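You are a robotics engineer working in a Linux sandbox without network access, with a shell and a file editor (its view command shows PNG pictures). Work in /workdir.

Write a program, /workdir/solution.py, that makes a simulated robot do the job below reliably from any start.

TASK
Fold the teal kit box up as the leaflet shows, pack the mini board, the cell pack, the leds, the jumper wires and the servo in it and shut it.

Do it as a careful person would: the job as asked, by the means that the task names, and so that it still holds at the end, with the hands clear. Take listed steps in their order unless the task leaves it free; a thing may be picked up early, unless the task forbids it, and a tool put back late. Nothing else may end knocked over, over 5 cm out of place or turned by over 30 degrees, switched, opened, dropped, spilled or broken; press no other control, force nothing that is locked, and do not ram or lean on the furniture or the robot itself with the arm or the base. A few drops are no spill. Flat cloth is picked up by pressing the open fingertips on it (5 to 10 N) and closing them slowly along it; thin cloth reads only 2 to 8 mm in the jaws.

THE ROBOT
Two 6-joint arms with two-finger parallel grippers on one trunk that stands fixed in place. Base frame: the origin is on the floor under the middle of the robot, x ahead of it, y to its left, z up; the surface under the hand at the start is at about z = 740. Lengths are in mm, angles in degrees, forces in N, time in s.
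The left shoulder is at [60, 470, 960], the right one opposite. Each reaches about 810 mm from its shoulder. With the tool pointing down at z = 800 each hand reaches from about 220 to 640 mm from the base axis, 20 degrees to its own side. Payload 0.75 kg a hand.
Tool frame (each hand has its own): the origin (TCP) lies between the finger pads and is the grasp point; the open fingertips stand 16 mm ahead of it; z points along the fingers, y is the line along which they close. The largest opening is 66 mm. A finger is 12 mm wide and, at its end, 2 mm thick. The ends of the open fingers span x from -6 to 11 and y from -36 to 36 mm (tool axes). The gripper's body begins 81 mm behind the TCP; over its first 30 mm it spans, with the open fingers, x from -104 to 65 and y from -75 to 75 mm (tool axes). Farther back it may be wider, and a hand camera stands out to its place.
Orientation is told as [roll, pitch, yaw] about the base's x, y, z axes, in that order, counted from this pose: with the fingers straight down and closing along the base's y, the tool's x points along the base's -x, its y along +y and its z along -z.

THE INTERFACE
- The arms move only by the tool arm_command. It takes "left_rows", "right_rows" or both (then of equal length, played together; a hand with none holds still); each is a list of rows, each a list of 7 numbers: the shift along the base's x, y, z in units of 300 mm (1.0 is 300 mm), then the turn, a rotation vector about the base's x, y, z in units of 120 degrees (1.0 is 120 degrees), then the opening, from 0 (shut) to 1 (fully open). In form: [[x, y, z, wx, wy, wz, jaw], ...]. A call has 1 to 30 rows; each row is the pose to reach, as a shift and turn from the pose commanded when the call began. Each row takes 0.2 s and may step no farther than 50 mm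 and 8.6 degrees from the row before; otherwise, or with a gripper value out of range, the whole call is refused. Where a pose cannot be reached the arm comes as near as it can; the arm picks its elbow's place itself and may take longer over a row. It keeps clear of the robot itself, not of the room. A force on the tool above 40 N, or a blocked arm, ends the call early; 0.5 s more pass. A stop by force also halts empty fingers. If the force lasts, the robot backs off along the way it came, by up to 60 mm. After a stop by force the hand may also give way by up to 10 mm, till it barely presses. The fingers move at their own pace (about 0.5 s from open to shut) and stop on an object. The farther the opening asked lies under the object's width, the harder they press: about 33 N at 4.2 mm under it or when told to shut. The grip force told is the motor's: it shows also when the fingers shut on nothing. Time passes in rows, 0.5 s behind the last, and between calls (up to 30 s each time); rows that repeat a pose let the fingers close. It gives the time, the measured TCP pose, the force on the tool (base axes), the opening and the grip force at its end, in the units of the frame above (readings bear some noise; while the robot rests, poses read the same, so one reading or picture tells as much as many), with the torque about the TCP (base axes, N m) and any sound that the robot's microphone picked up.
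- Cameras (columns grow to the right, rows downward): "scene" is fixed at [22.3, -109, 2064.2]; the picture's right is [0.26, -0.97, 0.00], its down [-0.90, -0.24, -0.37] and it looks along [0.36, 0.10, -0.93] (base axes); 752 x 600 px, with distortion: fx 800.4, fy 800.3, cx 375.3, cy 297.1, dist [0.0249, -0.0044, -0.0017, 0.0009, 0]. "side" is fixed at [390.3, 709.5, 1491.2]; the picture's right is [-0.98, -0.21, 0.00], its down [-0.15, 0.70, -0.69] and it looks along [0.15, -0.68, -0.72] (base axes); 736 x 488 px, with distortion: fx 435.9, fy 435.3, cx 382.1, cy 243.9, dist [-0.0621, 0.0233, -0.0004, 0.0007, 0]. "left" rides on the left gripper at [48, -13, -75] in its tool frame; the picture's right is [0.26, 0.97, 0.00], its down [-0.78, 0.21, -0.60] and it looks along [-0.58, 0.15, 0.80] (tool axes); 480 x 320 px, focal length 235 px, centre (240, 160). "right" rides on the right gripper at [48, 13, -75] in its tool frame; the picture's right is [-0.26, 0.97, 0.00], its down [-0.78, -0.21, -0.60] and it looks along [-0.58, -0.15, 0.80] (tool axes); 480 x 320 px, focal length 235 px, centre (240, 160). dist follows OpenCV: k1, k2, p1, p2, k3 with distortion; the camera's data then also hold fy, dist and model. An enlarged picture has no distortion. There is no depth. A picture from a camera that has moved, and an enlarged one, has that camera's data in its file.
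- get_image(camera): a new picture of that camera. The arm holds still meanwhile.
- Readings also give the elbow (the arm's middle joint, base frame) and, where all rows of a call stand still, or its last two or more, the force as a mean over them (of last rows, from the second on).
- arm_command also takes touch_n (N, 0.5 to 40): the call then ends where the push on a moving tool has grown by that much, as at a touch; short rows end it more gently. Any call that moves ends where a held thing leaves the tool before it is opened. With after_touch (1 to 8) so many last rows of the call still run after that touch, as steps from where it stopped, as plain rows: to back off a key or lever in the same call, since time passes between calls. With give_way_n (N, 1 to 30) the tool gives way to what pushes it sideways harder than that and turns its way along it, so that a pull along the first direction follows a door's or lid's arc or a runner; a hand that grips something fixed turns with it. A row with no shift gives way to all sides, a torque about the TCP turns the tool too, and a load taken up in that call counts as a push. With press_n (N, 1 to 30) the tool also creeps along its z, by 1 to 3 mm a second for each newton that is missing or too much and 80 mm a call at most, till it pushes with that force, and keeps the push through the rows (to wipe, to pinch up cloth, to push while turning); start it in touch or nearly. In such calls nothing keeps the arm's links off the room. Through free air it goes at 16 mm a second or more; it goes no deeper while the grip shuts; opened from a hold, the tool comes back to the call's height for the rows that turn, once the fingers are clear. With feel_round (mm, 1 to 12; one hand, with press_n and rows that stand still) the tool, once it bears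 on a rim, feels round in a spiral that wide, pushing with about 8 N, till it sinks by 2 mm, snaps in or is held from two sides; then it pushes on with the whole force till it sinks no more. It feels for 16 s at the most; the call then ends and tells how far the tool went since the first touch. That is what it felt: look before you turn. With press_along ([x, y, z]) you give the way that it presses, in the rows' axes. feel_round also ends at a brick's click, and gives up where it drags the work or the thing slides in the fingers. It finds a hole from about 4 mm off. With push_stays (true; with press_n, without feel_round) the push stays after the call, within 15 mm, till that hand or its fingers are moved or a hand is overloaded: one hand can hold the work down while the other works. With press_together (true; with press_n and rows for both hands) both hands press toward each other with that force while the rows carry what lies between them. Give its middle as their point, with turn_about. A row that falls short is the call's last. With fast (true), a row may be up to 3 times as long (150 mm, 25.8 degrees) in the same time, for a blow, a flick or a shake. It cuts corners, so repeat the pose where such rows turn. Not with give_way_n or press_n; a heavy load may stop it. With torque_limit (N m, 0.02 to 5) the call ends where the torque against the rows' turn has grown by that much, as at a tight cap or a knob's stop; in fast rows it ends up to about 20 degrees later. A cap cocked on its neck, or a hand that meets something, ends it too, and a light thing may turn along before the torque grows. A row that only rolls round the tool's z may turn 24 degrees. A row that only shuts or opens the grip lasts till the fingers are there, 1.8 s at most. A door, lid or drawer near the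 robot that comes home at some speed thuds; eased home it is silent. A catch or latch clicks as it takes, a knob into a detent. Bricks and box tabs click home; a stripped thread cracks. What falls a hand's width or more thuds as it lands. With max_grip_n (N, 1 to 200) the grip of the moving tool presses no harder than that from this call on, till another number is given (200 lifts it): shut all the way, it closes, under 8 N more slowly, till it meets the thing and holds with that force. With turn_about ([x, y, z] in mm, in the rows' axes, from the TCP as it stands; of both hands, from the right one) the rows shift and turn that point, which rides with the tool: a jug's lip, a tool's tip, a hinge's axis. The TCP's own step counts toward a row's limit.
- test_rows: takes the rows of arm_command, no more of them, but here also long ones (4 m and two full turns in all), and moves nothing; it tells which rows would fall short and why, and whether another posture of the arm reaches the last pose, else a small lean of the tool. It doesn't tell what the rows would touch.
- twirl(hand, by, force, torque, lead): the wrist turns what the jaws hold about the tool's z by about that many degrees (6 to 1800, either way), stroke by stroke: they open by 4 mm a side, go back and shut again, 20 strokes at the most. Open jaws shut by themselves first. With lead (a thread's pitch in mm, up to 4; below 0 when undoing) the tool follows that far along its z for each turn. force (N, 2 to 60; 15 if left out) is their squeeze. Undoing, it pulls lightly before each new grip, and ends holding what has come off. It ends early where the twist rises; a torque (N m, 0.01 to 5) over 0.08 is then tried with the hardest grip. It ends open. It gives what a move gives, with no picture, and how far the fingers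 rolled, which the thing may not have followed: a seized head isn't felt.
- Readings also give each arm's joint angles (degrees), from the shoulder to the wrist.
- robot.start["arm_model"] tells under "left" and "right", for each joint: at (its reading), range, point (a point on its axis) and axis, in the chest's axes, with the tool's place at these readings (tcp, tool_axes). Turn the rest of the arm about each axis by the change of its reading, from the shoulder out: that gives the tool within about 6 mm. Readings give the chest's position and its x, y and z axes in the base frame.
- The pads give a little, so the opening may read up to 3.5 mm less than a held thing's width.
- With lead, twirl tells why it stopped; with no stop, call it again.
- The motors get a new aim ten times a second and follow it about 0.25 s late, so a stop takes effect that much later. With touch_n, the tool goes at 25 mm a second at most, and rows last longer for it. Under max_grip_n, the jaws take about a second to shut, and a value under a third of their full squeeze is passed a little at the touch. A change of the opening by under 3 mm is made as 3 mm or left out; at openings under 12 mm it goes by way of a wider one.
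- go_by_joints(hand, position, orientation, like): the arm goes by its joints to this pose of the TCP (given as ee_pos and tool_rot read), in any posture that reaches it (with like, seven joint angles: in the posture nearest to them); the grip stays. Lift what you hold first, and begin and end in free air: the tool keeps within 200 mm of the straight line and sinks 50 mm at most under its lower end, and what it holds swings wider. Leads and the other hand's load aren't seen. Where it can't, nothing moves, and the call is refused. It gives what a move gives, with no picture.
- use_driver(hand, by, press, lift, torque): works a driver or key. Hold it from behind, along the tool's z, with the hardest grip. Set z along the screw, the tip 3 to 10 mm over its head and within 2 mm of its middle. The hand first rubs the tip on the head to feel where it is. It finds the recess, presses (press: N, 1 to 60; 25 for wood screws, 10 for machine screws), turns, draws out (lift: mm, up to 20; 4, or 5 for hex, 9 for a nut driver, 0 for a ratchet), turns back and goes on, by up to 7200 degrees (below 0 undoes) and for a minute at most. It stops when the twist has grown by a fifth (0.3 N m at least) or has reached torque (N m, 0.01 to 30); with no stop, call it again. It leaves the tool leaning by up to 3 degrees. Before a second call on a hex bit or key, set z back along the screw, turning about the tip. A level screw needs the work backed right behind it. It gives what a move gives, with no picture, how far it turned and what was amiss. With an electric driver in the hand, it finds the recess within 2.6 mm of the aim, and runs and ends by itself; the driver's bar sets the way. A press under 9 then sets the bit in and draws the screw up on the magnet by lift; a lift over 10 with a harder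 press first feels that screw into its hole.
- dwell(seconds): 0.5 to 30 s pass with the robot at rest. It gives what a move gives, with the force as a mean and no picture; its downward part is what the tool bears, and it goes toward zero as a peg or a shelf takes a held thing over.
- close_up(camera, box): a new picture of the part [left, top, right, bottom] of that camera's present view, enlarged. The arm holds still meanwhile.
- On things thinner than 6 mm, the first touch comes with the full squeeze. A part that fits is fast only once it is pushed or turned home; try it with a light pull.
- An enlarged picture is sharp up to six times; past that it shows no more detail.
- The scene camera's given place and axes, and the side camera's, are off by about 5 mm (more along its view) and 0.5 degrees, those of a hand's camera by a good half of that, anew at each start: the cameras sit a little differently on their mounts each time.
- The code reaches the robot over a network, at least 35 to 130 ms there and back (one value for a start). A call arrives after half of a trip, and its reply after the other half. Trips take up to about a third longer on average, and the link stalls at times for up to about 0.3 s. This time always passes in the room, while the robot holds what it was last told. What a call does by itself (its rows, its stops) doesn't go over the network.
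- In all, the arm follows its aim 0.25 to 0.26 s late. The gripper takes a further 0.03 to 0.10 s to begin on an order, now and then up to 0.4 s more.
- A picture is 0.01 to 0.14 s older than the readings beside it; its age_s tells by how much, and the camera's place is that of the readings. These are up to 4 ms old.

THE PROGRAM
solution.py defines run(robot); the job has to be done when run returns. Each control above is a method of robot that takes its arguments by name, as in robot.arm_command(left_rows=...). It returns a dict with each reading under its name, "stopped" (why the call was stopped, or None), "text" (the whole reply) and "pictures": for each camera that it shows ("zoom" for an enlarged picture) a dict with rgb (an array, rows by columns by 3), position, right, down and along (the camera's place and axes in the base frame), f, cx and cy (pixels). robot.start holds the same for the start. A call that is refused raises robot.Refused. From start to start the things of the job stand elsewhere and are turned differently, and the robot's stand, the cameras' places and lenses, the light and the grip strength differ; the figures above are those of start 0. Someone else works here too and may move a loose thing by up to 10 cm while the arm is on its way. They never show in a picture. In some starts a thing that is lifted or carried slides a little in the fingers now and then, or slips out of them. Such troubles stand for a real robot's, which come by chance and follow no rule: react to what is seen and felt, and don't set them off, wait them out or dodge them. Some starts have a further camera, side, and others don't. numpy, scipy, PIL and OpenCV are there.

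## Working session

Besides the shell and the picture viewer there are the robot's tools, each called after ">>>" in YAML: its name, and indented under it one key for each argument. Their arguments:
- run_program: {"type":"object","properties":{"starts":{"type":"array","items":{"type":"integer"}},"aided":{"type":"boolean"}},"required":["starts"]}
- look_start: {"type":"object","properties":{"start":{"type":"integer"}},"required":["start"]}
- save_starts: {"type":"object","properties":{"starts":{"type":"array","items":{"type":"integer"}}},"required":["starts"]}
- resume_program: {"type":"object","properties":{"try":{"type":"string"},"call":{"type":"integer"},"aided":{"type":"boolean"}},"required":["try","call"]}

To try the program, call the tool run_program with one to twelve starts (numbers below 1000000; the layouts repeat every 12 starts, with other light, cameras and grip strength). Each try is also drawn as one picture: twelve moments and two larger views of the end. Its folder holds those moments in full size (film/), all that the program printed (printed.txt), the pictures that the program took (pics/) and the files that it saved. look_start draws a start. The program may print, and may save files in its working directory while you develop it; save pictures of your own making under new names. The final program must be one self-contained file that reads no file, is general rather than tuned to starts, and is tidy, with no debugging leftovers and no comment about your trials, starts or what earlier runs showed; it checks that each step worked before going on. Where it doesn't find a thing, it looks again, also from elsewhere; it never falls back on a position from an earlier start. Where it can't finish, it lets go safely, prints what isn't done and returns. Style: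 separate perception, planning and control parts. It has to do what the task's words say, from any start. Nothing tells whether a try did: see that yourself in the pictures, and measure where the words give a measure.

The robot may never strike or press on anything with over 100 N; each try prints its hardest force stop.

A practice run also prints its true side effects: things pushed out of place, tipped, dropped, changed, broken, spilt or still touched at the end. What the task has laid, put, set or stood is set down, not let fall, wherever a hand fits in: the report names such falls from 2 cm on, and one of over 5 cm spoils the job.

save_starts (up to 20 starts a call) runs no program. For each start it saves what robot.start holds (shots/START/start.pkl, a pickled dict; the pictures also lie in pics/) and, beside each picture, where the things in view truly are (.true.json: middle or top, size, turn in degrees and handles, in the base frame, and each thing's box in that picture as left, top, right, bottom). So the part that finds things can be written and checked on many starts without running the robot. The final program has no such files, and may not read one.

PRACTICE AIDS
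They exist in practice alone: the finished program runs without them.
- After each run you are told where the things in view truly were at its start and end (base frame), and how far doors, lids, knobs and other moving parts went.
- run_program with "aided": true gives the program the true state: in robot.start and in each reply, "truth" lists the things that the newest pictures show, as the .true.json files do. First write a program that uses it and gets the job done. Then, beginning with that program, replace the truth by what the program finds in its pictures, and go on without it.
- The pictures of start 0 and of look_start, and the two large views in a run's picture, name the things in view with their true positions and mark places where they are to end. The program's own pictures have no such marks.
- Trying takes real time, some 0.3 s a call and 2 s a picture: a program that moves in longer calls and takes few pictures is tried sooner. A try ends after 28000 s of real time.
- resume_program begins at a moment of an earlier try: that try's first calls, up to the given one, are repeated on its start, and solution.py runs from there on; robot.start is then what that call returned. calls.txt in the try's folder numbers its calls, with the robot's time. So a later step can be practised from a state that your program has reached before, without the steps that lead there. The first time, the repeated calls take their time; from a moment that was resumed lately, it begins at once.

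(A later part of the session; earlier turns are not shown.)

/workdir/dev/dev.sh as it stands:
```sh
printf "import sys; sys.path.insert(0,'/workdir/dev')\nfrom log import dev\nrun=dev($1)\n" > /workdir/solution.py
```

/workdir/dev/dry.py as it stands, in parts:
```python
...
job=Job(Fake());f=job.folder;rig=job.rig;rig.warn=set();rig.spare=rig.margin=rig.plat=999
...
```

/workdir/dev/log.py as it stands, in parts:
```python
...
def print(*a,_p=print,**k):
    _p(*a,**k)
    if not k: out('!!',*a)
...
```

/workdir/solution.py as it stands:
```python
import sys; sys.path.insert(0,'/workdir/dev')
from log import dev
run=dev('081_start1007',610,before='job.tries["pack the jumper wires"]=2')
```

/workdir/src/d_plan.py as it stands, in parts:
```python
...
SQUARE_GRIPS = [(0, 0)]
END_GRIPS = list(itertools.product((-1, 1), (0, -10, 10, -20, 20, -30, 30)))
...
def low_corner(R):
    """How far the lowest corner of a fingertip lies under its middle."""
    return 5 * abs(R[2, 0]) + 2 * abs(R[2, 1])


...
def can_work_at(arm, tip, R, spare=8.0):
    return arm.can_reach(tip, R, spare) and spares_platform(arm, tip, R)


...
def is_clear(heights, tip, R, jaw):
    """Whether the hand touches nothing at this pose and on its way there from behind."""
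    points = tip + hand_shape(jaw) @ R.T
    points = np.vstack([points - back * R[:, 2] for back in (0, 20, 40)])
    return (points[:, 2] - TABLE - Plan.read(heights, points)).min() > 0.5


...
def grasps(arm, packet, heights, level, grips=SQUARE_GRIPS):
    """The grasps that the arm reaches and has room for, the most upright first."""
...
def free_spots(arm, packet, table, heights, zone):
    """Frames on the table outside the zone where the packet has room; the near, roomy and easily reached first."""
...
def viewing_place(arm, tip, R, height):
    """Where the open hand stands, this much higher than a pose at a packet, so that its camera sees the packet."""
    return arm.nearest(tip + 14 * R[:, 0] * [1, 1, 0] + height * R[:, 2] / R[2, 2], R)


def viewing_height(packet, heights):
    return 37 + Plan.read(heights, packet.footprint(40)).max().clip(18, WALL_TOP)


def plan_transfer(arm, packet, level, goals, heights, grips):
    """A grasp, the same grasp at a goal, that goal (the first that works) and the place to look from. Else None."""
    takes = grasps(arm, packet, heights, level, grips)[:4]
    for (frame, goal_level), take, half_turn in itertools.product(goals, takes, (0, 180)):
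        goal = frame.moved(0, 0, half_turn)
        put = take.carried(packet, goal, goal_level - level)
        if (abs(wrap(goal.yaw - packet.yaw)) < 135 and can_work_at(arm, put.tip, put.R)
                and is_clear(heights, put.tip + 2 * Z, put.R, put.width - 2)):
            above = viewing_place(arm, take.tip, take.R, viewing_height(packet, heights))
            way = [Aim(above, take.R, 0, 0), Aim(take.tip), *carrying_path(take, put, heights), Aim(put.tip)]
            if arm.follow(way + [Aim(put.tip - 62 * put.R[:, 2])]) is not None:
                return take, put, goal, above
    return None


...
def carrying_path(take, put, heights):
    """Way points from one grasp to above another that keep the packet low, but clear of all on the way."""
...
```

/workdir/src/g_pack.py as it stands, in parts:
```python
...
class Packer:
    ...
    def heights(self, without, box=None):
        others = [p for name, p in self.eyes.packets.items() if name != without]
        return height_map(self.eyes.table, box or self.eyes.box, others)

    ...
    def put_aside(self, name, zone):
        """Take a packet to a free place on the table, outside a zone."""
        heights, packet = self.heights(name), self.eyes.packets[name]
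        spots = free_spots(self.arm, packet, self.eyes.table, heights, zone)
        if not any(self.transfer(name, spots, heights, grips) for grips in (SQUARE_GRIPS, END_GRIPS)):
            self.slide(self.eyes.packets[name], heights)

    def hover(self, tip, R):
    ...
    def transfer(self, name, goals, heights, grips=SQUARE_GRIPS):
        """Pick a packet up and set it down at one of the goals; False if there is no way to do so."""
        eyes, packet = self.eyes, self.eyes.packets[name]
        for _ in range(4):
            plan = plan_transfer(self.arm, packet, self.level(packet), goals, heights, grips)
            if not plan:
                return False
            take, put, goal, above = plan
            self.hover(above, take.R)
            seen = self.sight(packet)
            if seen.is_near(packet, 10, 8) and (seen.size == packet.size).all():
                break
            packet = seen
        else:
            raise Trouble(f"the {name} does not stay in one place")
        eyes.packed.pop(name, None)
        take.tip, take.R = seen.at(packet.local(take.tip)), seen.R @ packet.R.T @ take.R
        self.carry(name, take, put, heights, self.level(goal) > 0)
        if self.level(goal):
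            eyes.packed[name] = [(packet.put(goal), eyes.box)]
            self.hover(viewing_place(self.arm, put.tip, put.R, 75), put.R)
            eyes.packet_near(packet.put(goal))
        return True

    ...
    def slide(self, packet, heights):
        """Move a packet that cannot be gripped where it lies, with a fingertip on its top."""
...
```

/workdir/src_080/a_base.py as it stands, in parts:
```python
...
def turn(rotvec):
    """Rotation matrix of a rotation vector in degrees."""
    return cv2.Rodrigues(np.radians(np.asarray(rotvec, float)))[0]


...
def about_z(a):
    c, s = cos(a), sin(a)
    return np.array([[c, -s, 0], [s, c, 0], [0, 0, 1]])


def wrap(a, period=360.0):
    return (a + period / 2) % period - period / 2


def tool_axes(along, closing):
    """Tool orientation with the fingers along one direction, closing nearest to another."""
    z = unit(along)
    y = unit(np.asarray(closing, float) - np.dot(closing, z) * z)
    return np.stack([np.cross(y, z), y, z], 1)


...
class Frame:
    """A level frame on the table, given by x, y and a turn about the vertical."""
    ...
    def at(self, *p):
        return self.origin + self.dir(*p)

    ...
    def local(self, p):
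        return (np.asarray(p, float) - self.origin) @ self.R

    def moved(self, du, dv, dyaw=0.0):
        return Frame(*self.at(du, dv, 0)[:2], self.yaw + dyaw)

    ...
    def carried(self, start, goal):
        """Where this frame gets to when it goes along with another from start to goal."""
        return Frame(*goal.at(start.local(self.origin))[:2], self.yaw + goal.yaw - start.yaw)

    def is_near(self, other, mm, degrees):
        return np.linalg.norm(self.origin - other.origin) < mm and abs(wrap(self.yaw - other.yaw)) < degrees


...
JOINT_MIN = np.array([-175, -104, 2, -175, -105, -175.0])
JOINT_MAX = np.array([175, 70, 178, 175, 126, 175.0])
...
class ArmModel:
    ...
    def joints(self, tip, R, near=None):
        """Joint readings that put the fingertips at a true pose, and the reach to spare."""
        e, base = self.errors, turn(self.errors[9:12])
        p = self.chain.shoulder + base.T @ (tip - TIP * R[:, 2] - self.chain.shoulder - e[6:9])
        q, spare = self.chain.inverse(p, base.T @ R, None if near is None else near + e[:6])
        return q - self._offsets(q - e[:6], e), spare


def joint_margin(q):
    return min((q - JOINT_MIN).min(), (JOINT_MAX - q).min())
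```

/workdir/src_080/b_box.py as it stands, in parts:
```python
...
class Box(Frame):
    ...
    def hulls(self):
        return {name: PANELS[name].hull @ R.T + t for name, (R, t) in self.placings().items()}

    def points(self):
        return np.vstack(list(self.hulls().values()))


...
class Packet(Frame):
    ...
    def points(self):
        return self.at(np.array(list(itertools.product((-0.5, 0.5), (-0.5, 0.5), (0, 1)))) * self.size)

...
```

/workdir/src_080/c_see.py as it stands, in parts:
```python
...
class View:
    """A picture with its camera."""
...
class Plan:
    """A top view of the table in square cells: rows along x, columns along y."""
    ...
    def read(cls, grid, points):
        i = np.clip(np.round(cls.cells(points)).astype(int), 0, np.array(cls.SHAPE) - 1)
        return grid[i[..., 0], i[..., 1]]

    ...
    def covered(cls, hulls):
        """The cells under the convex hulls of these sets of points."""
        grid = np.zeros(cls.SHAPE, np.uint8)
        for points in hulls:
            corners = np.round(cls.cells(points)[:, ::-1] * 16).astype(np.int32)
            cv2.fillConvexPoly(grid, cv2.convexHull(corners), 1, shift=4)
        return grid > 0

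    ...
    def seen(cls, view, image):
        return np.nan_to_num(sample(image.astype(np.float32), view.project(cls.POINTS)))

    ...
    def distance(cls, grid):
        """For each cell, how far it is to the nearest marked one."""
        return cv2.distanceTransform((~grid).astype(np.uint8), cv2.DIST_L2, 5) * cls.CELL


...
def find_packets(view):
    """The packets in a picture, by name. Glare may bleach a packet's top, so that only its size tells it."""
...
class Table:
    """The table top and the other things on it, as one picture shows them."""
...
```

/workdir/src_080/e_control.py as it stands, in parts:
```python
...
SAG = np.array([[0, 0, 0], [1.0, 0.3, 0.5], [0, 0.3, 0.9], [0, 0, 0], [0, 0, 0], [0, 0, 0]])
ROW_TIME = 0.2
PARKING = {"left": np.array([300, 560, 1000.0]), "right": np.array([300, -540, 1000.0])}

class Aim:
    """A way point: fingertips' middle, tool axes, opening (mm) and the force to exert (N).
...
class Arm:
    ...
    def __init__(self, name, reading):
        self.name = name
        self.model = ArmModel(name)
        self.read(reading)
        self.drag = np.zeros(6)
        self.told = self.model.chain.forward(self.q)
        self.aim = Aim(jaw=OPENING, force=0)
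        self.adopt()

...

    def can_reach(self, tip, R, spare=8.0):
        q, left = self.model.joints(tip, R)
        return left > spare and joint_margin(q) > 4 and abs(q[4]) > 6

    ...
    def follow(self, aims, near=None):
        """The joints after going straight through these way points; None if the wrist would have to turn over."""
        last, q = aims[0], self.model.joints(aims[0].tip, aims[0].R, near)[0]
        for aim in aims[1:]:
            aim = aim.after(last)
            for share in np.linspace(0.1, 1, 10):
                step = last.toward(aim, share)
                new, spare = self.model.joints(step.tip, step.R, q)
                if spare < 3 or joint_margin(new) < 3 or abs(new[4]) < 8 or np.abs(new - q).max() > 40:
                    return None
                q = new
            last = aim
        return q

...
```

```bash
cd /workdir && cat > /tmp/t.py <<'E'
import sys,json,time;sys.argv,A=['x','0','none'],sys.argv
exec(open('/workdir/dev/dry.py').read())
def pic(f):
    j=json.load(open(f[:-4]+'.json'));j['rgb']=cv2.imread(f)[...,::-1].copy();return j
R='/workdir/runs/081_start1007';e=job.eyes;P=job.packer
K=pickle.load(open(R+'/kept.pkl','rb'))[610];arm=rig.right;arm.model.errors=K['arms']['right'][0];print(arm.model.errors.round(1))
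w=View(pic(R+'/pics/651_scene.png'));z=View(pic(R+'/pics/652_zoom.png'))
e.box=Box(402,-121,0,{**{n:88 for n in PANELS if n not in('floor','near tab','far tab')},'back wall':28,'lid':0,'tuck':48})
e.packets=find_packets(z);print({n:(p.origin,p.yaw) for n,p in e.packets.items()})
e.table=Table(w,[*e.box.hulls().values(),*(p.points() for p in e.packets.values())])
name='jumper wires';H=P.heights(name);pk=packet=e.packets[name]
for (end,skew),flip in itertools.product(END_GRIPS[:7],(1,-1)):
    closing,width=flip*about_z(skew)@pk.R[:,1],pk.size[1];spot = packet.origin + end * (packet.size[0] / 2 - 11) * packet.R[:, 0]
    o=[]
    for tilt in range(-72,73,6):
        Rr=turn(closing*tilt)@tool_axes(-Z,closing)
        tip=spot+(5+low_corner(Rr))*Z+4*Rr[:,2]*[1,1,0]
        q,sp=arm.model.joints(tip,Rr)
        if sp>0 and q[1]<71: o.append((tilt,round(sp),round(q[1],1),round(joint_margin(q),1),round(arm.model.joints(tip+30*Z,Rr)[1])))
    print(end,skew,flip,np.array(o).tolist())
print(len(grasps(arm,pk,H,0,END_GRIPS)))
E
python3 /tmp/t.py
```

```text
[ 1.2  0.7 -0.1 -4.2 -2.1 -4.2  1.3  7.2  1.   0.1 -0.3  0.3 -2.9 -0.3
 -0.2  0.   0.2 -0.2 -0.1  0.3]
{'leds': (array([ 405.21061665, -158.89904429,  740.        ]), 87.67551808908262), 'jumper wires': (array([ 727.58000311, -117.55904783,  740.        ]), 42.09775666147563), 'cell pack': (array([ 446.98233443, -151.35759773,  740.        ]), 90.27106147369307), 'servo': (array([ 358.95193136, -158.30771471,  740.        ]), 90.47114298642755)}
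-1 0 1 [[-72.0, 52.0, 70.1, -0.1, 59.0], [-66.0, 49.0, 68.4, 1.6, 55.0], [-60.0, 44.0, 67.4, 2.6, 49.0], [-54.0, 36.0, 67.5, 2.5, 40.0], [-48.0, 25.0, 68.8, 1.2, 28.0]]
-1 0 -1 [[48.0, 25.0, 68.8, 1.2, 28.0], [54.0, 36.0, 67.5, 2.5, 40.0], [60.0, 44.0, 67.4, 2.6, 49.0], [66.0, 49.0, 68.4, 1.6, 55.0], [72.0, 52.0, 70.1, -0.1, 59.0]]
-1 -10 1 [[-72.0, 60.0, 68.5, 1.5, 67.0], [-66.0, 57.0, 66.8, 3.2, 63.0], [-60.0, 52.0, 65.8, 4.2, 56.0], [-54.0, 43.0, 65.8, 4.2, 47.0], [-48.0, 31.0, 67.0, 3.0, 34.0], [-42.0, 18.0, 70.0, 0.0, 19.0]]
-1 -10 -1 [[42.0, 18.0, 70.0, 0.0, 19.0], [48.0, 31.0, 67.0, 3.0, 34.0], [54.0, 43.0, 65.8, 4.2, 47.0], [60.0, 52.0, 65.8, 4.2, 56.0], [66.0, 57.0, 66.8, 3.2, 63.0], [72.0, 60.0, 68.5, 1.5, 67.0]]
-1 10 1 []
-1 10 -1 []
-1 -20 1 [[-72.0, 60.0, 68.5, 1.5, 67.0], [-66.0, 57.0, 66.7, 3.3, 63.0], [-60.0, 52.0, 65.8, 4.2, 56.0], [-54.0, 43.0, 65.8, 4.2, 47.0], [-48.0, 32.0, 67.0, 3.0, 34.0], [-42.0, 18.0, 70.0, 0.0, 20.0]]
-1 -20 -1 [[42.0, 18.0, 70.0, 0.0, 20.0], [48.0, 32.0, 67.0, 3.0, 34.0], [54.0, 43.0, 65.8, 4.2, 47.0], [60.0, 52.0, 65.8, 4.2, 56.0], [66.0, 57.0, 66.7, 3.3, 63.0], [72.0, 60.0, 68.5, 1.5, 67.0]]
-1 20 1 []
-1 20 -1 []
-1 -30 1 [[-72.0, 52.0, 70.0, -0.0, 59.0], [-66.0, 50.0, 68.3, 1.7, 56.0], [-60.0, 45.0, 67.3, 2.7, 49.0], [-54.0, 36.0, 67.4, 2.6, 40.0], [-48.0, 26.0, 68.7, 1.3, 28.0]]
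-1 -30 -1 [[48.0, 26.0, 68.7, 1.3, 28.0], [54.0, 36.0, 67.4, 2.6, 40.0], [60.0, 45.0, 67.3, 2.7, 49.0], [66.0, 50.0, 68.3, 1.7, 56.0], [72.0, 52.0, 70.0, -0.0, 59.0]]
-1 30 1 []
-1 30 -1 []
2
```

```bash
cd /workdir && python3 - <<'E'
s=open('/tmp/t.py').read();s=s[:s.index('for (end')]+'''
zone=Plan.distance(Plan.covered(e.box.hulls().values())) < 45
spots=free_spots(arm,pk,e.table,H,zone);print(len(spots),[(f.origin[:2].round().tolist(),f.yaw) for f,_ in spots[:6]])
t=time.time();r=plan_transfer(arm,pk,0,spots,H,END_GRIPS);print(r and (r[2].origin,r[2].yaw,r[0].skew),time.time()-t)
for d in (0,1,2,4,6,8):
    p=pk.put(Frame(*(pk.origin[:2]+d*np.array([.88,.47])),pk.yaw));print(d,len(grasps(arm,p,H,0,END_GRIPS)))
'''
open('/tmp/t4.py','w').write(s)
E
python3 /tmp/t4.py
```

```text
[ 1.2  0.7 -0.1 -4.2 -2.1 -4.2  1.3  7.2  1.   0.1 -0.3  0.3 -2.9 -0.3
 -0.2  0.   0.2 -0.2 -0.1  0.3]
{'leds': (array([ 405.21061665, -158.89904429,  740.        ]), 87.67551808908262), 'jumper wires': (array([ 727.58000311, -117.55904783,  740.        ]), 42.09775666147563), 'cell pack': (array([ 446.98233443, -151.35759773,  740.        ]), 90.27106147369307), 'servo': (array([ 358.95193136, -158.30771471,  740.        ]), 90.47114298642755)}
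143 [([564.0, -240.0], 90.0), ([572.0, -264.0], 0.0), ([580.0, -280.0], 0.0), ([564.0, -272.0], 90.0), ([572.0, -288.0], 0.0), ([564.0, -288.0], 0.0)]
None 4.058623552322388
0 2
1 0
2 0
4 0
6 0
8 0
```

```bash
cd /workdir && cat > /tmp/e.py <<'E'
import sys;sys.path.insert(0,'dev');from ed import *
sub('src/a_base.py',('''def joint_margin(q):
    return min((q - JOINT_MIN).min(), (JOINT_MAX - q).min())''','''def joint_margin(q):
    """How far the joints are from their limits. The shoulder, which is stiff and sets the reach, counts threefold."""
    return (np.minimum(q - JOINT_MIN, JOINT_MAX - q) * [1, 3, 1, 1, 1, 1]).min()'''))
E
python3 dev/dry.py 12 > /tmp/dry_a.txt; python3 /tmp/e.py; python3 dev/dry.py 12 > /tmp/dry_b.txt; diff /tmp/dry_a.txt /tmp/dry_b.txt; cat >> /tmp/t4.py <<'E'
heights=H
for take in grasps(arm,pk,H,0,END_GRIPS)[:4]:
  for frame,_ in spots[:4]:
    for ht in (0,180):
        goal=frame.moved(0,0,ht);put=take.carried(pk,goal,0)
        if abs(wrap(goal.yaw - pk.yaw)) > 135: continue
        above = viewing_place(arm, take.tip, take.R, viewing_height(packet, heights))
        way = [Aim(above, take.R, 0, 0), Aim(take.tip), *carrying_path(take, put, heights), Aim(put.tip)]+[Aim(put.tip - 62 * put.R[:, 2])]
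        print(take.skew,goal.yaw,can_work_at(arm,put.tip,put.R),is_clear(heights, put.tip + 2 * Z, put.R, put.width - 2),[int(arm.follow(way[:n]) is not None) for n in range(2,len(way)+1)],arm.model.joints(above,take.R)[0].round(),arm.model.joints(put.tip,put.R)[0].round())
E
python3 /tmp/t4.py
```

```text
1,21c1,21
< NW min spare,margin,platform [ 20.   3. 188.   0.] [ 29.9   5.7 217.9   0. ] 0 []
< FAR min spare,margin,platform [ 15.   5. 205.   1.] [ 17.8   5.4 220.9   1.3] 0 []
< NW2 min spare,margin,platform [ 17.   3. 190.   0.] [ 28.3   6.9 220.6   0. ] 0 []
< FAR2 min spare,margin,platform [ 15.   6. 219.   0.] [ 19.9   6.6 233.    0. ] 0 []
< near back ear min spare,margin,platform [113.  25. 180.   0.] [138.3  28.8 198.3   0. ] 0 []
< far back ear min spare,margin,platform [ 24.   8. 291.   0.] [ 49.1  14.9 303.7   0. ] 0 []
< near front ear min spare,margin,platform [ 91.  21. 191.   0.] [113.6  24.8 206.5   0. ] 0 []
< far front ear min spare,margin,platform [ 42.  13. 292.   0.] [ 76.9  20.4 307.9   0. ] 0 []
< sq min spare,margin,platform [ 73.  21. 216.   0.] [ 98.6  24.  228.5   0. ] 0 []
< WT min spare,margin,platform [ 26.   4. 282.   0.] [ 41.7   7.7 295.9   0. ] 0 []
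< front min spare,margin,platform [ 80.  11. 229.   0.] [ 99.2  18.7 240.5   0. ] 0 []
< front2 min spare,margin,platform [ 80.  11. 228.   0.] [ 99.2  18.7 239.1   0. ] 0 []
< tow min spare,margin,platform [ 94.  28. 306.   0.] [121.5  33.  317.7   0. ] 0 []
< nwg min spare,margin,platform [ 27.   3. 166.   0.] [ 40.6   6.6 207.9   0. ] 1 [(-18, -9, 3.5, 'left  fold_over:157')]
< fwg min spare,margin,platform [ 16.   5. 216.   0.] [ 18.5   5.6 229.6   0.5] 0 []
< nwg2 min spare,margin,platform [ 39.   4. 173.   0.] [ 46.3   8.4 201.    0. ] 0 []
< fwg2 min spare,margin,platform [ 28.   6. 216.   0.] [ 38.   10.5 229.6   0.5] 0 []
< TK min spare,margin,platform [ 53.   9. 254.   0.] [ 63.   13.1 267.3   0.5] 0 []
< BW min spare,margin,platform [ 40.  27. 302.   0.] [ 52.7  30.  312.    0. ] 0 []
< shut min spare,margin,platform [ 25.  10. 296.   0.] [ 36.4  13.  310.9   0. ] 0 []
< shut2 min spare,margin,platform [ 25.  10. 296.   0.] [ 36.4  13.  311.6   0. ] 0 []
---
> NW min spare,margin,platform [ 15.   4. 188.   0.] [ 27.2  14.5 217.9   0. ] 0 []
> FAR min spare,margin,platform [  9.   7. 205.   1.] [ 11.3   9.2 220.9   1.3] 0 []
> NW2 min spare,margin,platform [ 13.   5. 190.   0.] [ 25.6  17.9 220.6   0. ] 0 []
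> FAR2 min spare,margin,platform [  9.  10. 219.   0.] [ 14.4  15.1 233.    0. ] 0 []
> near back ear min spare,margin,platform [113.  40. 180.   0.] [138.3  43.3 198.3   0. ] 0 []
> far back ear min spare,margin,platform [ 24.  24. 291.   0.] [ 49.1  39.8 303.7   0. ] 0 []
> near front ear min spare,margin,platform [ 91.  41. 191.   0.] [113.6  41.9 206.5   0. ] 0 []
> far front ear min spare,margin,platform [ 42.  40. 292.   0.] [ 76.9  45.1 307.9   0. ] 0 []
> sq min spare,margin,platform [ 73.  41. 216.   0.] [ 98.6  45.4 228.5   0. ] 0 []
> WT min spare,margin,platform [ 20.   5. 282.   0.] [ 38.2  21.4 296.9   0. ] 0 []
> front min spare,margin,platform [ 80.  11. 229.   0.] [ 99.2  19.  240.5   0. ] 0 []
> front2 min spare,margin,platform [ 80.  11. 228.   0.] [ 99.2  19.  239.1   0. ] 0 []
> tow min spare,margin,platform [ 94.  46. 306.   0.] [121.5  48.  317.7   0. ] 0 []
> nwg min spare,margin,platform [ 21.   4. 166.   0.] [ 39.6  12.1 207.9   0. ] 1 [(-18, -9, 3.5, 'left  fold_over:157')]
> fwg min spare,margin,platform [ 10.   6. 216.   0.] [ 11.5   9.2 229.6   0.5] 0 []
> nwg2 min spare,margin,platform [ 39.   4. 173.   0.] [ 46.3  20.5 201.    0. ] 0 []
> fwg2 min spare,margin,platform [ 22.   6. 216.   0.] [ 33.4  15.6 229.6   0.5] 0 []
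> TK min spare,margin,platform [ 53.   9. 254.   0.] [ 63.   16.9 267.3   0.5] 0 []
> BW min spare,margin,platform [ 40.  44. 302.   0.] [ 52.7  45.5 312.    0. ] 0 []
> shut min spare,margin,platform [ 25.  30. 296.   0.] [ 36.4  38.3 310.9   0. ] 0 []
> shut2 min spare,margin,platform [ 25.  30. 296.   0.] [ 36.4  38.5 311.6   0. ] 0 []
[ 1.2  0.7 -0.1 -4.2 -2.1 -4.2  1.3  7.2  1.   0.1 -0.3  0.3 -2.9 -0.3
 -0.2  0.   0.2 -0.2 -0.1  0.3]
{'leds': (array([ 405.21061665, -158.89904429,  740.        ]), 87.67551808908262), 'jumper wires': (array([ 727.58000311, -117.55904783,  740.        ]), 42.09775666147563), 'cell pack': (array([ 446.98233443, -151.35759773,  740.        ]), 90.27106147369307), 'servo': (array([ 358.95193136, -158.30771471,  740.        ]), 90.47114298642755)}
143 [([564.0, -240.0], 90.0), ([572.0, -264.0], 0.0), ([580.0, -280.0], 0.0), ([564.0, -272.0], 90.0), ([572.0, -288.0], 0.0), ([564.0, -288.0], 0.0)]
(array([ 564., -240.,  740.]), 90.0, 0) 0.14781475067138672
0 4
1 4
2 4
4 4
6 2
8 2
0 90.0 True True [1, 1, 1, 1, 1, 1, 1, 1, 1, 1, 1, 1] [ 14.  33. 100. -75. -19.  66.] [   2.   56.   76.   68.   67. -121.]
0 270.0 False False [1, 1, 0, 0, 0, 0, 0, 0, 0, 0, 0] [ 14.  33. 100. -75. -19.  66.] [ 38.  86.  11. -39. 118. 126.]
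0 0.0 True False [1, 1, 1, 0, 0, 0, 0, 0, 0, 0, 0, 0] [ 14.  33. 100. -75. -19.  66.] [ 31.  41. 113.  54. -32. -20.]
0 0.0 True True [1, 1, 1, 0, 0, 0, 0, 0, 0, 0, 0, 0, 0] [ 14.  33. 100. -75. -19.  66.] [ 28.  41. 113.  50. -31. -18.]
0 90.0 True True [1, 1, 1, 1, 1, 1, 1, 1, 1, 1, 1, 1, 1] [ 14.  33. 100. -75. -19.  66.] [  -2.   56.   77.   66.   69. -123.]
0 270.0 False False [1, 1, 0, 0, 0, 0, 0, 0, 0, 0, 0, 0] [ 14.  33. 100. -75. -19.  66.] [ 36.  86.  11. -40. 116. 125.]
-10 90.0 True True [1, 1, 1, 1, 1, 1, 1, 1, 1, 1, 1, 1] [ 22.  34.  94.  60.  10. -57.] [   3.   54.   77.   62.   63. -116.]
-10 270.0 False False [1, 1, 1, 1, 1, 1, 0, 0, 0, 0, 0] [ 22.  34.  94.  60.  10. -57.] [ 37.  84.  11. -35. 115. 127.]
-10 0.0 True False [1, 1, 1, 0, 0, 0, 0, 0, 0, 0, 0, 0] [ 22.  34.  94.  60.  10. -57.] [ 30.  39. 111.  64. -24. -30.]
-10 0.0 True True [1, 1, 1, 1, 0, 0, 0, 0, 0, 0, 0, 0, 0] [ 22.  34.  94.  60.  10. -57.] [ 27.  39. 111.  60. -23. -28.]
-10 90.0 True True [1, 1, 1, 1, 1, 1, 1, 1, 1, 1, 1, 1, 1] [ 22.  34.  94.  60.  10. -57.] [  -0.   54.   77.   60.   65. -118.]
-10 270.0 False False [1, 1, 1, 1, 1, 1, 1, 0, 0, 0, 0, 0] [ 22.  34.  94.  60.  10. -57.] [ 35.  85.  11. -36. 114. 125.]
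-20 90.0 True True [1, 1, 1, 1, 1, 1, 1, 1, 1, 1, 1, 1] [ 28.  34.  94. -50.   9.  64.] [   3.   54.   77.   62.   63. -116.]
-20 270.0 False True [1, 1, 1, 1, 1, 0, 0, 0, 0, 0, 0] [ 28.  34.  94. -50.   9.  64.] [ 37.  84.  11. -35. 115. 127.]
-20 0.0 True False [1, 1, 1, 1, 1, 1, 1, 1, 1, 1, 1, 1] [ 28.  34.  94. -50.   9.  64.] [ 30.  39. 111.  63. -24. -30.]
-20 0.0 True True [1, 1, 1, 1, 1, 1, 1, 1, 1, 1, 1, 1, 1] [ 28.  34.  94. -50.   9.  64.] [ 27.  39. 111.  59. -23. -28.]
-20 90.0 True True [1, 1, 1, 1, 1, 1, 1, 1, 1, 1, 1, 1, 1] [ 28.  34.  94. -50.   9.  64.] [  -1.   54.   77.   60.   65. -118.]
-20 270.0 False True [1, 1, 1, 1, 1, 1, 0, 0, 0, 0, 0, 0] [ 28.  34.  94. -50.   9.  64.] [ 35.  85.  11. -36. 114. 125.]
-30 90.0 True True [1, 1, 0, 0, 0, 0, 0, 0, 0, 0, 0, 0] [ 36.  33. 100.  82. -19. -57.] [   2.   56.   76.   67.   67. -121.]
-30 270.0 False True [1, 1, 1, 1, 0, 0, 0, 0, 0, 0, 0] [ 36.  33. 100.  82. -19. -57.] [ 38.  86.  11. -39. 118. 126.]
-30 0.0 True False [1, 1, 1, 1, 1, 1, 1, 1, 1, 1, 1, 1] [ 36.  33. 100.  82. -19. -57.] [ 31.  41. 113.  54. -32. -19.]
-30 0.0 True True [1, 1, 1, 1, 1, 1, 1, 1, 1, 1, 1, 1, 1] [ 36.  33. 100.  82. -19. -57.] [ 28.  41. 114.  50. -32. -18.]
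-30 90.0 True True [1, 1, 0, 0, 0, 0, 0, 0, 0, 0, 0, 0, 0] [ 36.  33. 100.  82. -19. -57.] [  -2.   56.   76.   66.   69. -122.]
-30 270.0 False True [1, 1, 1, 1, 1, 0, 0, 0, 0, 0, 0, 0] [ 36.  33. 100.  82. -19. -57.] [ 36.  86.  11. -40. 116. 125.]
```

```bash
cd /workdir && cp src_080/a_base.py src/a_base.py && cat > /tmp/e.py <<'E'
import sys;sys.path.insert(0,'dev');from ed import *
sub('src/e_control.py',
('''        self.drag = np.zeros(6)
        self.told =''','''        self.drag = np.zeros(6)
        self.margin = JOINT_ROOM
        self.told ='''),
('''ROW_TIME = 0.2
''','''JOINT_ROOM = 4.0                                              # degrees that plans keep from the joints' limits
ROW_TIME = 0.2
'''),
('''    def can_reach(self, tip, R, spare=8.0):''','''    @contextlib.contextmanager
    def stretching(self):
        """Let plans go nearer to the joints' limits than usual."""
        self.margin = JOINT_ROOM / 2.5
        try:
            yield
        finally:
            self.margin = JOINT_ROOM

    def can_reach(self, tip, R, spare=8.0):'''),
('''joint_margin(q) > 4 and''','''joint_margin(q) > self.margin and'''),
('''joint_margin(new) < 3 or''','''joint_margin(new) < 0.75 * self.margin or'''))
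sub('src/g_pack.py',
('''        if not any(self.transfer(name, spots, heights, grips) for grips in (SQUARE_GRIPS, END_GRIPS)):
            self.slide(self.eyes.packets[name], heights)
''','''        if self.transfer(name, spots, heights):
            return
        with self.arm.stretching():
            if not self.transfer(name, spots, heights, END_GRIPS):
                self.slide(self.eyes.packets[name], heights)
'''),
('''            if seen.is_near(packet, 10, 8) and (seen.size == packet.size).all():
                break
''','''            take.tip, take.R = seen.at(packet.local(take.tip)), seen.R @ packet.R.T @ take.R
            if (seen.is_near(packet, 10, 8) and (seen.size == packet.size).all()
                    and self.arm.follow([self.arm.aim, Aim(take.tip, take.R)], self.arm.wanted) is not None):
                break
'''),
('''        take.tip, take.R = seen.at(packet.local(take.tip)), seen.R @ packet.R.T @ take.R
        self.carry''','''        self.carry'''))
sub('src/d_plan.py',('''level, grips)[:4]''','''level, grips)[:8]'''))
E
python3 /tmp/e.py; sed -n 24,75p src/g_pack.py
```

```text
            self.put_aside(name, Plan.distance(Plan.covered(self.eyes.box.hulls().values())) < 45)

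    def put_aside(self, name, zone):
        """Take a packet to a free place on the table, outside a zone."""
        heights, packet = self.heights(name), self.eyes.packets[name]
        spots = free_spots(self.arm, packet, self.eyes.table, heights, zone)
        if self.transfer(name, spots, heights):
            return
        with self.arm.stretching():
            if not self.transfer(name, spots, heights, END_GRIPS):
                self.slide(self.eyes.packets[name], heights)

    def hover(self, tip, R):
        height = max(tip[2] - TABLE, 55) if np.linalg.norm((tip - self.arm.tip)[:2]) < 60 else 110
        self.rig.travel("right", tip, R, OPENING, height, self.arm.model.joints(tip, R)[0])

    def sight(self, packet):
        """The packet as it lies now."""
        seen = self.eyes.packet_near(packet)
        if not seen:
            self.eyes.packed.pop(packet.name, None)
            raise Trouble(f"the {packet.name} is no longer where it was")
        return seen.put(Frame(*seen.origin[:2], packet.yaw + wrap(seen.yaw - packet.yaw, 180)))

    def transfer(self, name, goals, heights, grips=SQUARE_GRIPS):
        """Pick a packet up and set it down at one of the goals; False if there is no way to do so."""
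        eyes, packet = self.eyes, self.eyes.packets[name]
        for _ in range(4):
            plan = plan_transfer(self.arm, packet, self.level(packet), goals, heights, grips)
            if not plan:
                return False
            take, put, goal, above = plan
            self.hover(above, take.R)
            seen = self.sight(packet)
            take.tip, take.R = seen.at(packet.local(take.tip)), seen.R @ packet.R.T @ take.R
            if (seen.is_near(packet, 10, 8) and (seen.size == packet.size).all()
                    and self.arm.follow([self.arm.aim, Aim(take.tip, take.R)], self.arm.wanted) is not None):
                break
            packet = seen
        else:
            raise Trouble(f"the {name} does not stay in one place")
        eyes.packed.pop(name, None)
        self.carry(name, take, put, heights, self.level(goal) > 0)
        if self.level(goal):
            eyes.packed[name] = [(packet.put(goal), eyes.box)]
            self.hover(viewing_place(self.arm, put.tip, put.R, 75), put.R)
            eyes.packet_near(packet.put(goal))
        return True

    def holds(self, grasp):
        return grasp.width - 6 < self.arm.width < grasp.width + 4
```

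>>> resume_program:
  try: "081_start1007"
  call: 610
  aided: true

```text
start 1007: the program ran to its end; ended at 997 s after 69 calls; force stops 0; side effects: none; picture: runs/086_start1007/film.png
truly, at the start (base frame, mm): teal kit box middle [472.0, 147.0, 741.0], turned -18.0 degrees; mini board middle [519.0, -233.0, 748.0], turned 2.0 degrees; teal kit box inside top [473.0, 148.0, 743.0], turned -18.0 degrees; cell pack middle [499.0, -135.0, 748.0], turned 92.0 degrees; leds middle [392.0, -205.0, 748.0], turned 14.0 degrees; jumper wires middle [671.0, -125.0, 748.0], turned 53.0 degrees; servo middle [617.0, -213.0, 749.0], turned 166.0 degrees; teal kit box left front ear middle [324.0, 83.0, 741.0], turned to -0.0 degrees (shut 90.0, open 0.0); teal kit box left side middle [358.0, 185.0, 741.0], turned to 0.0 degrees (shut 90.0, open 0.0); teal kit box front wall middle [437.0, 42.0, 741.0], turned to -0.0 degrees (shut 90.0, open 0.0); teal kit box wall top middle [427.0, 11.0, 741.0], turned to -0.0 degrees (shut 90.0, open 0.0); teal kit box inner wall middle [417.0, -19.0, 741.0], turned to -0.0 degrees (shut 90.0, open 0.0); teal kit box left back ear middle [392.0, 287.0, 741.0], turned to 0.0 degrees (shut 90.0, open 0.0); teal kit box right front ear middle [553.0, 7.0, 741.0], turned to -0.0 degrees (shut 90.0, open 0.0); teal kit box back wall middle [508.0, 252.0, 741.0], turned to -0.0 degrees (shut 90.0, open 0.0); teal kit box right side middle [587.0, 109.0, 741.0], turned to -0.0 degrees (shut 90.0, open 0.0)
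truly, at the end (base frame, mm): teal kit box middle [398.0, -130.0, 741.0], turned 0.0 degrees; mini board middle [359.0, -96.0, 751.0], turned 91.0 degrees; teal kit box inside top [398.0, -128.0, 743.0], turned 0.0 degrees; cell pack middle [443.0, -161.0, 751.0], turned 91.0 degrees; leds middle [401.0, -168.0, 751.0], turned -92.0 degrees; jumper wires middle [407.0, -94.0, 751.0], turned 91.0 degrees; servo middle [355.0, -168.0, 752.0], turned 91.0 degrees; purple keycap middle [395.0, 542.0, 746.0], turned -92.0 degrees; green keycap middle [395.0, 592.0, 746.0], turned -88.0 degrees; orange keycap middle [395.0, 492.0, 746.0], turned -87.0 degrees; blue keycap middle [447.0, 542.0, 746.0], turned -94.0 degrees; white keycap middle [447.0, 592.0, 746.0], turned -96.0 degrees; red keycap middle [447.0, 492.0, 746.0], turned -90.0 degrees; yellow keycap middle [499.0, 542.0, 746.0], turned -83.0 degrees; pink keycap middle [499.0, 592.0, 746.0], turned -89.0 degrees; keypad case middle [495.0, 712.0, 757.0], turned -90.0 degrees
truly, parts that move: teal kit box left front ear turns from 90 (shut) to 0 (open) degrees: -0 at the start, -0 to 89.7 on the way, 89.6 at the end; teal kit box left side turns from 90 (shut) to 0 (open) degrees: 0 at the start, 0 to 89.6 on the way, 89.6 at the end; teal kit box front wall turns from 90 (shut) to 0 (open) degrees: -0 at the start, -0 to 89.6 on the way, 89.5 at the end; teal kit box wall top turns from 90 (shut) to 0 (open) degrees: -0 at the start, -0 to 89.5 on the way, 89.3 at the end; teal kit box inner wall turns from 90 (shut) to 0 (open) degrees: -0 at the start, -0 to 90 on the way, 90 at the end; teal kit box left back ear turns from 90 (shut) to 0 (open) degrees: 0 at the start, 0 to 93.2 on the way, 89.5 at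 the end; teal kit box right front ear turns from 90 (shut) to 0 (open) degrees: -0 at the start, -0 to 89.7 on the way, 89.6 at the end; teal kit box back wall turns from 90 (shut) to 0 (open) degrees: -0 at the start, -0 to 90.5 on the way, 87.9 at the end
```

```bash
cd /workdir && cut -c1-200 runs/086_start1007/log.txt | head -45
```

```text
== 616 pack the jumper wires (sim 893 real 4)
  618 hover:38 R 210,-112,107 e 1,0,0 F 1,-0,3 | box(395,-127,0 y0 t0) ffe=90 FAR=89 WT=90 FW=90 IW=90 fbe=85 nfe=90 
  hand sees jumper wires [-4.9  2.6] 1 [70. 30. 16.]
  620 carry:83 R 295,-31,29 e 1,0,3 F -6,-2,4 | 
  621 carry:84 R 312,-14,13 e 1,1,4 F -7,-1,5 | 
  622 carry:85 R 311,-15,6 e -0,1,0 F -5,-1,4 | 
  623 carry:86 R 311,-14,6 e -0,2,0 F -5,-1,3 w28.6 | 
  624 carry:89 R 164,-144,17 e -1,-1,-5 F 7,0,-5 w28.6 | 
  625 set_down:103 R 163,-145,17 e -2,-2,-4 F 5,0,-2 w28.6 | 
  626 set_down:106 R 166,-144,10 e 1,-2,1 F -6,-1,4 w28.6 | 
  627 set_down:107 R 167,-144,8 e 1,-2,-1 F -7,-0,3 | 
  628 set_down:108 R 162,-195,40 e -3,-2,-5 F 8,-0,-5 | 
  629 clear_view:108 R 163,-196,165 e -1,-3,-5 F -1,0,-3 | 
  631 look [ 402.2 -121.4] 0.4 q0.81 err [ 1.4 -0.2  0.6] fbe=90(85)
== 633 pack the jumper wires (sim 920 real 14)
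  634 hover:38 R 165,-136,59 e -2,0,-1 F 1,0,2 | 
  hand sees jumper wires [-1.   1.8] 0 [70. 30. 16.]
  636 carry:83 R 163,-119,33 e -3,1,-2 F -9,-4,2 | BW=28 
  637 carry:84 R 163,-119,2 e -3,1,-3 F -0,-1,2 | NW=89 
  638 carry:85 R 166,-121,4 e -3,-1,-4 F -9,-4,2 | 
  639 carry:86 R 168,-122,6 e -1,-1,-2 F -8,-3,2 w28.4 | 
  640 carry:89 R 7,34,77 e -2,-0,-5 F 6,5,-2 w28.4 | nbe=86 
  641 look [ 402.6 -121.4] 0.5 q0.83 err [ 1.8 -0.2  0.7] fbe=90(85)
  642 set_down:103 R 6,35,17 e -3,1,-3 F 1,0,2 w28.4 | 
  643 set_down:106 R 7,35,9 e -3,1,1 F -6,-4,7 w28.4 | 
  644 set_down:107 R 9,34,6 e -2,0,-2 F -5,-5,2 | 
  645 set_down:108 R 7,32,65 e -2,-2,-5 F -1,0,-4 | 
  646 hover:38 R 7,32,77 e -1,-2,-6 F -0,-1,-4 | 
  647 hover:38 R 8,18,78 e -1,-2,-5 F 5,6,-2 | 
  hand sees jumper wires [-0.9  5. ] 0 [70. 30. 16.]
  649 clear_view:108 R 8,18,164 e -1,-2,-6 F -0,-0,-4 | 
  651 look [ 402.9 -121.1] 0.4 q0.83 err [1.  0.1 0.6] fbe=89(85)
== 653 shut the lid (sim 947 real 25)
  654 press:24 R -1,-83,108 e -1,-1,-2 F -5,-3,1 | 
  655 look [ 402.9 -121.1] 0.4 q0.83 err [1.1 0.1 0.6] 
  656 press:28 R -1,-82,73 e -1,0,-2 F 1,-1,2 | 
  657 press:29 R -1,-81,61 e -1,1,-0 F 1,-1,23 | 
  658 look [ 403.  -120.8] 0.5 q0.83 err [ 1.2 -0.6  0.7] 
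  659 shut_lid:438 L -1,343,58 e -1,-0,-2 F -4,0,3 | TK=44 
  660 shut_lid:439 L -2,62,80 e -2,-5,3 F -1,4,5 | fbe=90 BW=90 nbe=90 LID=49 
  661 shut_lid:442 R 1,-137,134 e 1,-2,-1 F 2,0,-1 | LID=51 fwg=95 nwg=89 
  662 tuck_in:412 L -3,58,64 e -3,-1,-3 F -1,3,2 R -2,-135,106 e -2,-0,-4 F -5,-2,0 | LID=66 
  663 tuck_in:416 R 0,-127,118 e 0,-2,-2 F -1,0,-3 | box(399,-130,0 y0 t0) TK=67 LID=62 
  664 tuck_in:417 R -2,-59,90 e -2,4,-1 F -5,-5,2 | BW=89 TK=122 LID=66 
  665 tuck_in:420 L -1,58,64 e -1,-0,-1 F -5,8,6 R -3,-58,82 e -3,5,-1 F 2,-1,2 | TK=125 LID=70 
```

```bash
cd /workdir && cp -r src src_087 && sh dev/dev.sh "" && cat dev/brief.sh
```

```text
# one short paragraph per run: steps taken more than once, troubles, end state
for R in $(ls -d /workdir/runs/${1:-$(ls /workdir/runs | tail -1 | cut -c1-3)}*); do echo "# $(basename $R) $(grep '^==' $R/log.txt | sed -E 's/^== [0-9]+ //; s/ \(sim.*//' | sort | uniq -c | awk '$1>1{$1=$1"x"; printf "%s; ",$0}')"
grep -E '^(!!|ERR|DONE)' $R/log.txt | sed "s/[{}']//g; s/: /=/g" | cut -c1-200 | uniq -c | sed 's/^ *1 //'; done
```

>>> run_program:
  starts: [392,393,394,395,396,397,398,399,400,401,402,403]
  aided: true

```text
start 392: the program ran to its end; ended at 968 s after 616 calls; force stops 0; side effects: none; picture: runs/087_start392/film.png
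truly, at the start (base frame, mm): teal kit box middle [399.0, 109.0, 741.0], turned -5.0 degrees; mini board middle [374.0, -278.0, 748.0], turned 172.0 degrees; teal kit box inside top [399.0, 111.0, 743.0], turned -5.0 degrees; cell pack middle [507.0, -139.0, 748.0], turned 19.0 degrees; leds middle [584.0, -274.0, 748.0], turned -5.0 degrees; jumper wires middle [325.0, -191.0, 748.0], turned -91.0 degrees; servo middle [650.0, -152.0, 749.0], turned -31.0 degrees; teal kit box inner wall middle [384.0, -65.0, 741.0], turned to -0.0 degrees (shut 90.0, open 0.0); teal kit box left front ear middle [269.0, 12.0, 741.0], turned to -0.0 degrees (shut 90.0, open 0.0); teal kit box left side middle [278.0, 119.0, 741.0], turned to 0.0 degrees (shut 90.0, open 0.0); teal kit box wall top middle [386.0, -33.0, 741.0], turned to -0.0 degrees (shut 90.0, open 0.0); teal kit box front wall middle [389.0, -1.0, 741.0], turned to -0.0 degrees (shut 90.0, open 0.0); teal kit box left back ear middle [288.0, 227.0, 741.0], turned to 0.0 degrees (shut 90.0, open 0.0); teal kit box back wall middle [408.0, 220.0, 741.0], turned to -0.0 degrees (shut 90.0, open 0.0); teal kit box right front ear middle [510.0, -8.0, 741.0], turned to -0.0 degrees (shut 90.0, open 0.0); teal kit box right side middle [519.0, 99.0, 741.0], turned to -0.0 degrees (shut 90.0, open 0.0)
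truly, at the end (base frame, mm): teal kit box middle [410.0, -128.0, 741.0], turned 1.0 degrees; mini board middle [373.0, -95.0, 751.0], turned 91.0 degrees; teal kit box inside top [410.0, -126.0, 743.0], turned 1.0 degrees; cell pack middle [457.0, -158.0, 751.0], turned 90.0 degrees; leds middle [417.0, -161.0, 751.0], turned -89.0 degrees; jumper wires middle [423.0, -97.0, 751.0], turned -89.0 degrees; servo middle [371.0, -164.0, 752.0], turned -89.0 degrees; purple keycap middle [345.0, 542.0, 746.0], turned -92.0 degrees; green keycap middle [345.0, 592.0, 746.0], turned -88.0 degrees; orange keycap middle [345.0, 493.0, 746.0], turned -87.0 degrees; blue keycap middle [397.0, 543.0, 746.0], turned -94.0 degrees; white keycap middle [397.0, 593.0, 746.0], turned -96.0 degrees; red keycap middle [397.0, 493.0, 746.0], turned -90.0 degrees; yellow keycap middle [449.0, 543.0, 746.0], turned -83.0 degrees; pink keycap middle [449.0, 592.0, 746.0], turned -89.0 degrees; keypad case middle [445.0, 713.0, 757.0], turned -90.0 degrees
truly, parts that move: teal kit box inner wall turns from 90 (shut) to 0 (open) degrees: -0 at the start, -1.1 to 110.7 on the way, 90 at the end; teal kit box left front ear turns from 90 (shut) to 0 (open) degrees: -0 at the start, -78.9 to 166.2 on the way, 89.6 at the end; teal kit box left side turns from 90 (shut) to 0 (open) degrees: 0 at the start, 0 to 161.7 on the way, 89.6 at the end; teal kit box wall top turns from 90 (shut) to 0 (open) degrees: -0 at the start, -0.1 to 98.3 on the way, 89.3 at the end; teal kit box front wall turns from 90 (shut) to 0 (open) degrees: -0 at the start, -0.1 to 90.4 on the way, 89.5 at the end; teal kit box left back ear turns from 90 (shut) to 0 (open) degrees: 0 at the start, -78.9 to 170.2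 on the way, 89.5 at the end; teal kit box back wall turns from 90 (shut) to 0 (open) degrees: -0 at the start, -0.1 to 90.4 on the way, 87.9 at the end; teal kit box right front ear turns from 90 (shut) to 0 (open) degrees: -0 at the start, -78.9 to 167.7 on the way, 89.6 at the end

start 393: the program ran to its end; ended at 974 s after 629 calls; force stops 0; side effects: none; picture: runs/087_start393/film.png
truly, at the start (base frame, mm): teal kit box middle [397.0, 6.0, 741.0], turned 20.0 degrees; mini board middle [438.0, -372.0, 748.0], turned -51.0 degrees; teal kit box inside top [396.0, 8.0, 743.0], turned 20.0 degrees; cell pack middle [437.0, -277.0, 748.0], turned -85.0 degrees; leds middle [303.0, -343.0, 748.0], turned 69.0 degrees; jumper wires middle [544.0, -239.0, 748.0], turned -45.0 degrees; servo middle [314.0, -211.0, 749.0], turned -50.0 degrees; teal kit box left side middle [283.0, -35.0, 741.0], turned to 0.0 degrees (shut 90.0, open 0.0); teal kit box left back ear middle [247.0, 66.0, 741.0], turned to 0.0 degrees (shut 90.0, open 0.0); teal kit box back wall middle [359.0, 110.0, 741.0], turned to -0.0 degrees (shut 90.0, open 0.0); teal kit box left front ear middle [320.0, -136.0, 741.0], turned to -0.0 degrees (shut 90.0, open 0.0); teal kit box front wall middle [434.0, -98.0, 741.0], turned to -0.0 degrees (shut 90.0, open 0.0); teal kit box left lid wing middle [219.0, 175.0, 741.0], turned to 0.0 degrees (shut 90.0, open 0.0); teal kit box wall top middle [445.0, -129.0, 741.0], turned to -0.0 degrees (shut 90.0, open 0.0); teal kit box lid middle [323.0, 209.0, 741.0], turned to -0.0 degrees (shut 90.0, open 0.0); teal kit box right side middle [510.0, 47.0, 741.0], turned to -0.0 degrees (shut 90.0, open 0.0)
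truly, at the end (base frame, mm): teal kit box middle [400.0, -132.0, 741.0], turned 0.0 degrees; mini board middle [363.0, -98.0, 751.0], turned -90.0 degrees; teal kit box inside top [400.0, -131.0, 743.0], turned 0.0 degrees; cell pack middle [447.0, -159.0, 751.0], turned -90.0 degrees; leds middle [399.0, -166.0, 751.0], turned 91.0 degrees; jumper wires middle [415.0, -97.0, 751.0], turned -91.0 degrees; servo middle [357.0, -169.0, 752.0], turned -90.0 degrees; green keycap middle [345.0, 492.0, 746.0], turned -88.0 degrees; white keycap middle [397.0, 493.0, 746.0], turned -96.0 degrees; purple keycap middle [345.0, 442.0, 746.0], turned -92.0 degrees; keypad case middle [445.0, 613.0, 757.0], turned -90.0 degrees; blue keycap middle [397.0, 443.0, 746.0], turned -94.0 degrees; pink keycap middle [449.0, 492.0, 746.0], turned -89.0 degrees; orange keycap middle [345.0, 393.0, 746.0], turned -87.0 degrees; yellow keycap middle [449.0, 443.0, 746.0], turned -83.0 degrees; red keycap middle [397.0, 393.0, 746.0], turned -90.0 degrees
truly, parts that move: teal kit box left side turns from 90 (shut) to 0 (open) degrees: 0 at the start, 0 to 161.8 on the way, 89.6 at the end; teal kit box left back ear turns from 90 (shut) to 0 (open) degrees: 0 at the start, -78.8 to 165.8 on the way, 89.5 at the end; teal kit box back wall turns from 90 (shut) to 0 (open) degrees: -0 at the start, -0.1 to 90.4 on the way, 87.9 at the end; teal kit box left front ear turns from 90 (shut) to 0 (open) degrees: -0 at the start, -78.2 to 165.8 on the way, 89.6 at the end; teal kit box front wall turns from 90 (shut) to 0 (open) degrees: -0 at the start, -0.1 to 90.4 on the way, 89.5 at the end; teal kit box left lid wing turns from 90 (shut) to 0 (open) degrees: 0 at the start, 0 to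 172 on the way, 92 at the end; teal kit box wall top turns from 90 (shut) to 0 (open) degrees: -0 at the start, -0.3 to 98 on the way, 88.8 at the end; teal kit box lid turns from 90 (shut) to 0 (open) degrees: -0 at the start, -0.6 to 93.5 on the way, 93.5 at the end

start 394: the program ran to its end; ended at 940 s after 634 calls; force stops 0; side effects: none; picture: runs/087_start394/film.png
truly, at the start (base frame, mm): teal kit box middle [412.0, 95.0, 741.0], turned -18.0 degrees; mini board middle [282.0, -230.0, 748.0], turned 164.0 degrees; teal kit box inside top [413.0, 96.0, 743.0], turned -18.0 degrees; cell pack middle [422.0, -317.0, 748.0], turned 13.0 degrees; leds middle [617.0, -209.0, 748.0], turned -172.0 degrees; jumper wires middle [460.0, -177.0, 748.0], turned -87.0 degrees; servo middle [513.0, -286.0, 749.0], turned 89.0 degrees; teal kit box front wall middle [378.0, -11.0, 741.0], turned to -0.0 degrees (shut 90.0, open 0.0); teal kit box left front ear middle [264.0, 30.0, 741.0], turned to -0.0 degrees (shut 90.0, open 0.0); teal kit box left side middle [297.0, 132.0, 741.0], turned to 0.0 degrees (shut 90.0, open 0.0); teal kit box wall top middle [368.0, -41.0, 741.0], turned to -0.0 degrees (shut 90.0, open 0.0); teal kit box inner wall middle [358.0, -72.0, 741.0], turned to -0.0 degrees (shut 90.0, open 0.0); teal kit box right front ear middle [493.0, -45.0, 741.0], turned to -0.0 degrees (shut 90.0, open 0.0); teal kit box back wall middle [447.0, 200.0, 741.0], turned to -0.0 degrees (shut 90.0, open 0.0); teal kit box right side middle [527.0, 57.0, 741.0], turned to -0.0 degrees (shut 90.0, open 0.0); teal kit box left back ear middle [331.0, 234.0, 741.0], turned to 0.0 degrees (shut 90.0, open 0.0)
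truly, at the end (base frame, mm): teal kit box middle [410.0, -126.0, 741.0], turned 1.0 degrees; mini board middle [371.0, -95.0, 751.0], turned -89.0 degrees; teal kit box inside top [410.0, -124.0, 743.0], turned 1.0 degrees; cell pack middle [459.0, -154.0, 751.0], turned 93.0 degrees; leds middle [413.0, -160.0, 751.0], turned -89.0 degrees; jumper wires middle [421.0, -91.0, 751.0], turned -89.0 degrees; servo middle [365.0, -163.0, 752.0], turned 91.0 degrees; green keycap middle [295.0, 542.0, 746.0], turned -88.0 degrees; white keycap middle [347.0, 542.0, 746.0], turned -96.0 degrees; purple keycap middle [295.0, 492.0, 746.0], turned -92.0 degrees; blue keycap middle [347.0, 492.0, 746.0], turned -94.0 degrees; pink keycap middle [399.0, 542.0, 746.0], turned -89.0 degrees; yellow keycap middle [399.0, 492.0, 746.0], turned -83.0 degrees; keypad case middle [395.0, 662.0, 757.0], turned -90.0 degrees; orange keycap middle [295.0, 442.0, 746.0], turned -87.0 degrees; red keycap middle [347.0, 442.0, 746.0], turned -90.0 degrees
truly, parts that move: teal kit box front wall turns from 90 (shut) to 0 (open) degrees: -0 at the start, -0 to 90.4 on the way, 89.5 at the end; teal kit box left front ear turns from 90 (shut) to 0 (open) degrees: -0 at the start, -78.8 to 170.1 on the way, 89.6 at the end; teal kit box left side turns from 90 (shut) to 0 (open) degrees: 0 at the start, 0 to 161.7 on the way, 89.6 at the end; teal kit box wall top turns from 90 (shut) to 0 (open) degrees: -0 at the start, -0.1 to 98 on the way, 89.4 at the end; teal kit box inner wall turns from 90 (shut) to 0 (open) degrees: -0 at the start, -0 to 110.3 on the way, 89.9 at the end; teal kit box right front ear turns from 90 (shut) to 0 (open) degrees: -0 at the start, -78.9 to 166.7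 on the way, 89.6 at the end; teal kit box back wall turns from 90 (shut) to 0 (open) degrees: -0 at the start, -0.1 to 90.5 on the way, 87.9 at the end; teal kit box right side turns from 90 (shut) to 0 (open) degrees: -0 at the start, -0 to 161.9 on the way, 89.6 at the end

start 395: the program ran to its end; ended at 958 s after 645 calls; force stops 0; side effects: none; picture: runs/087_start395/film.png
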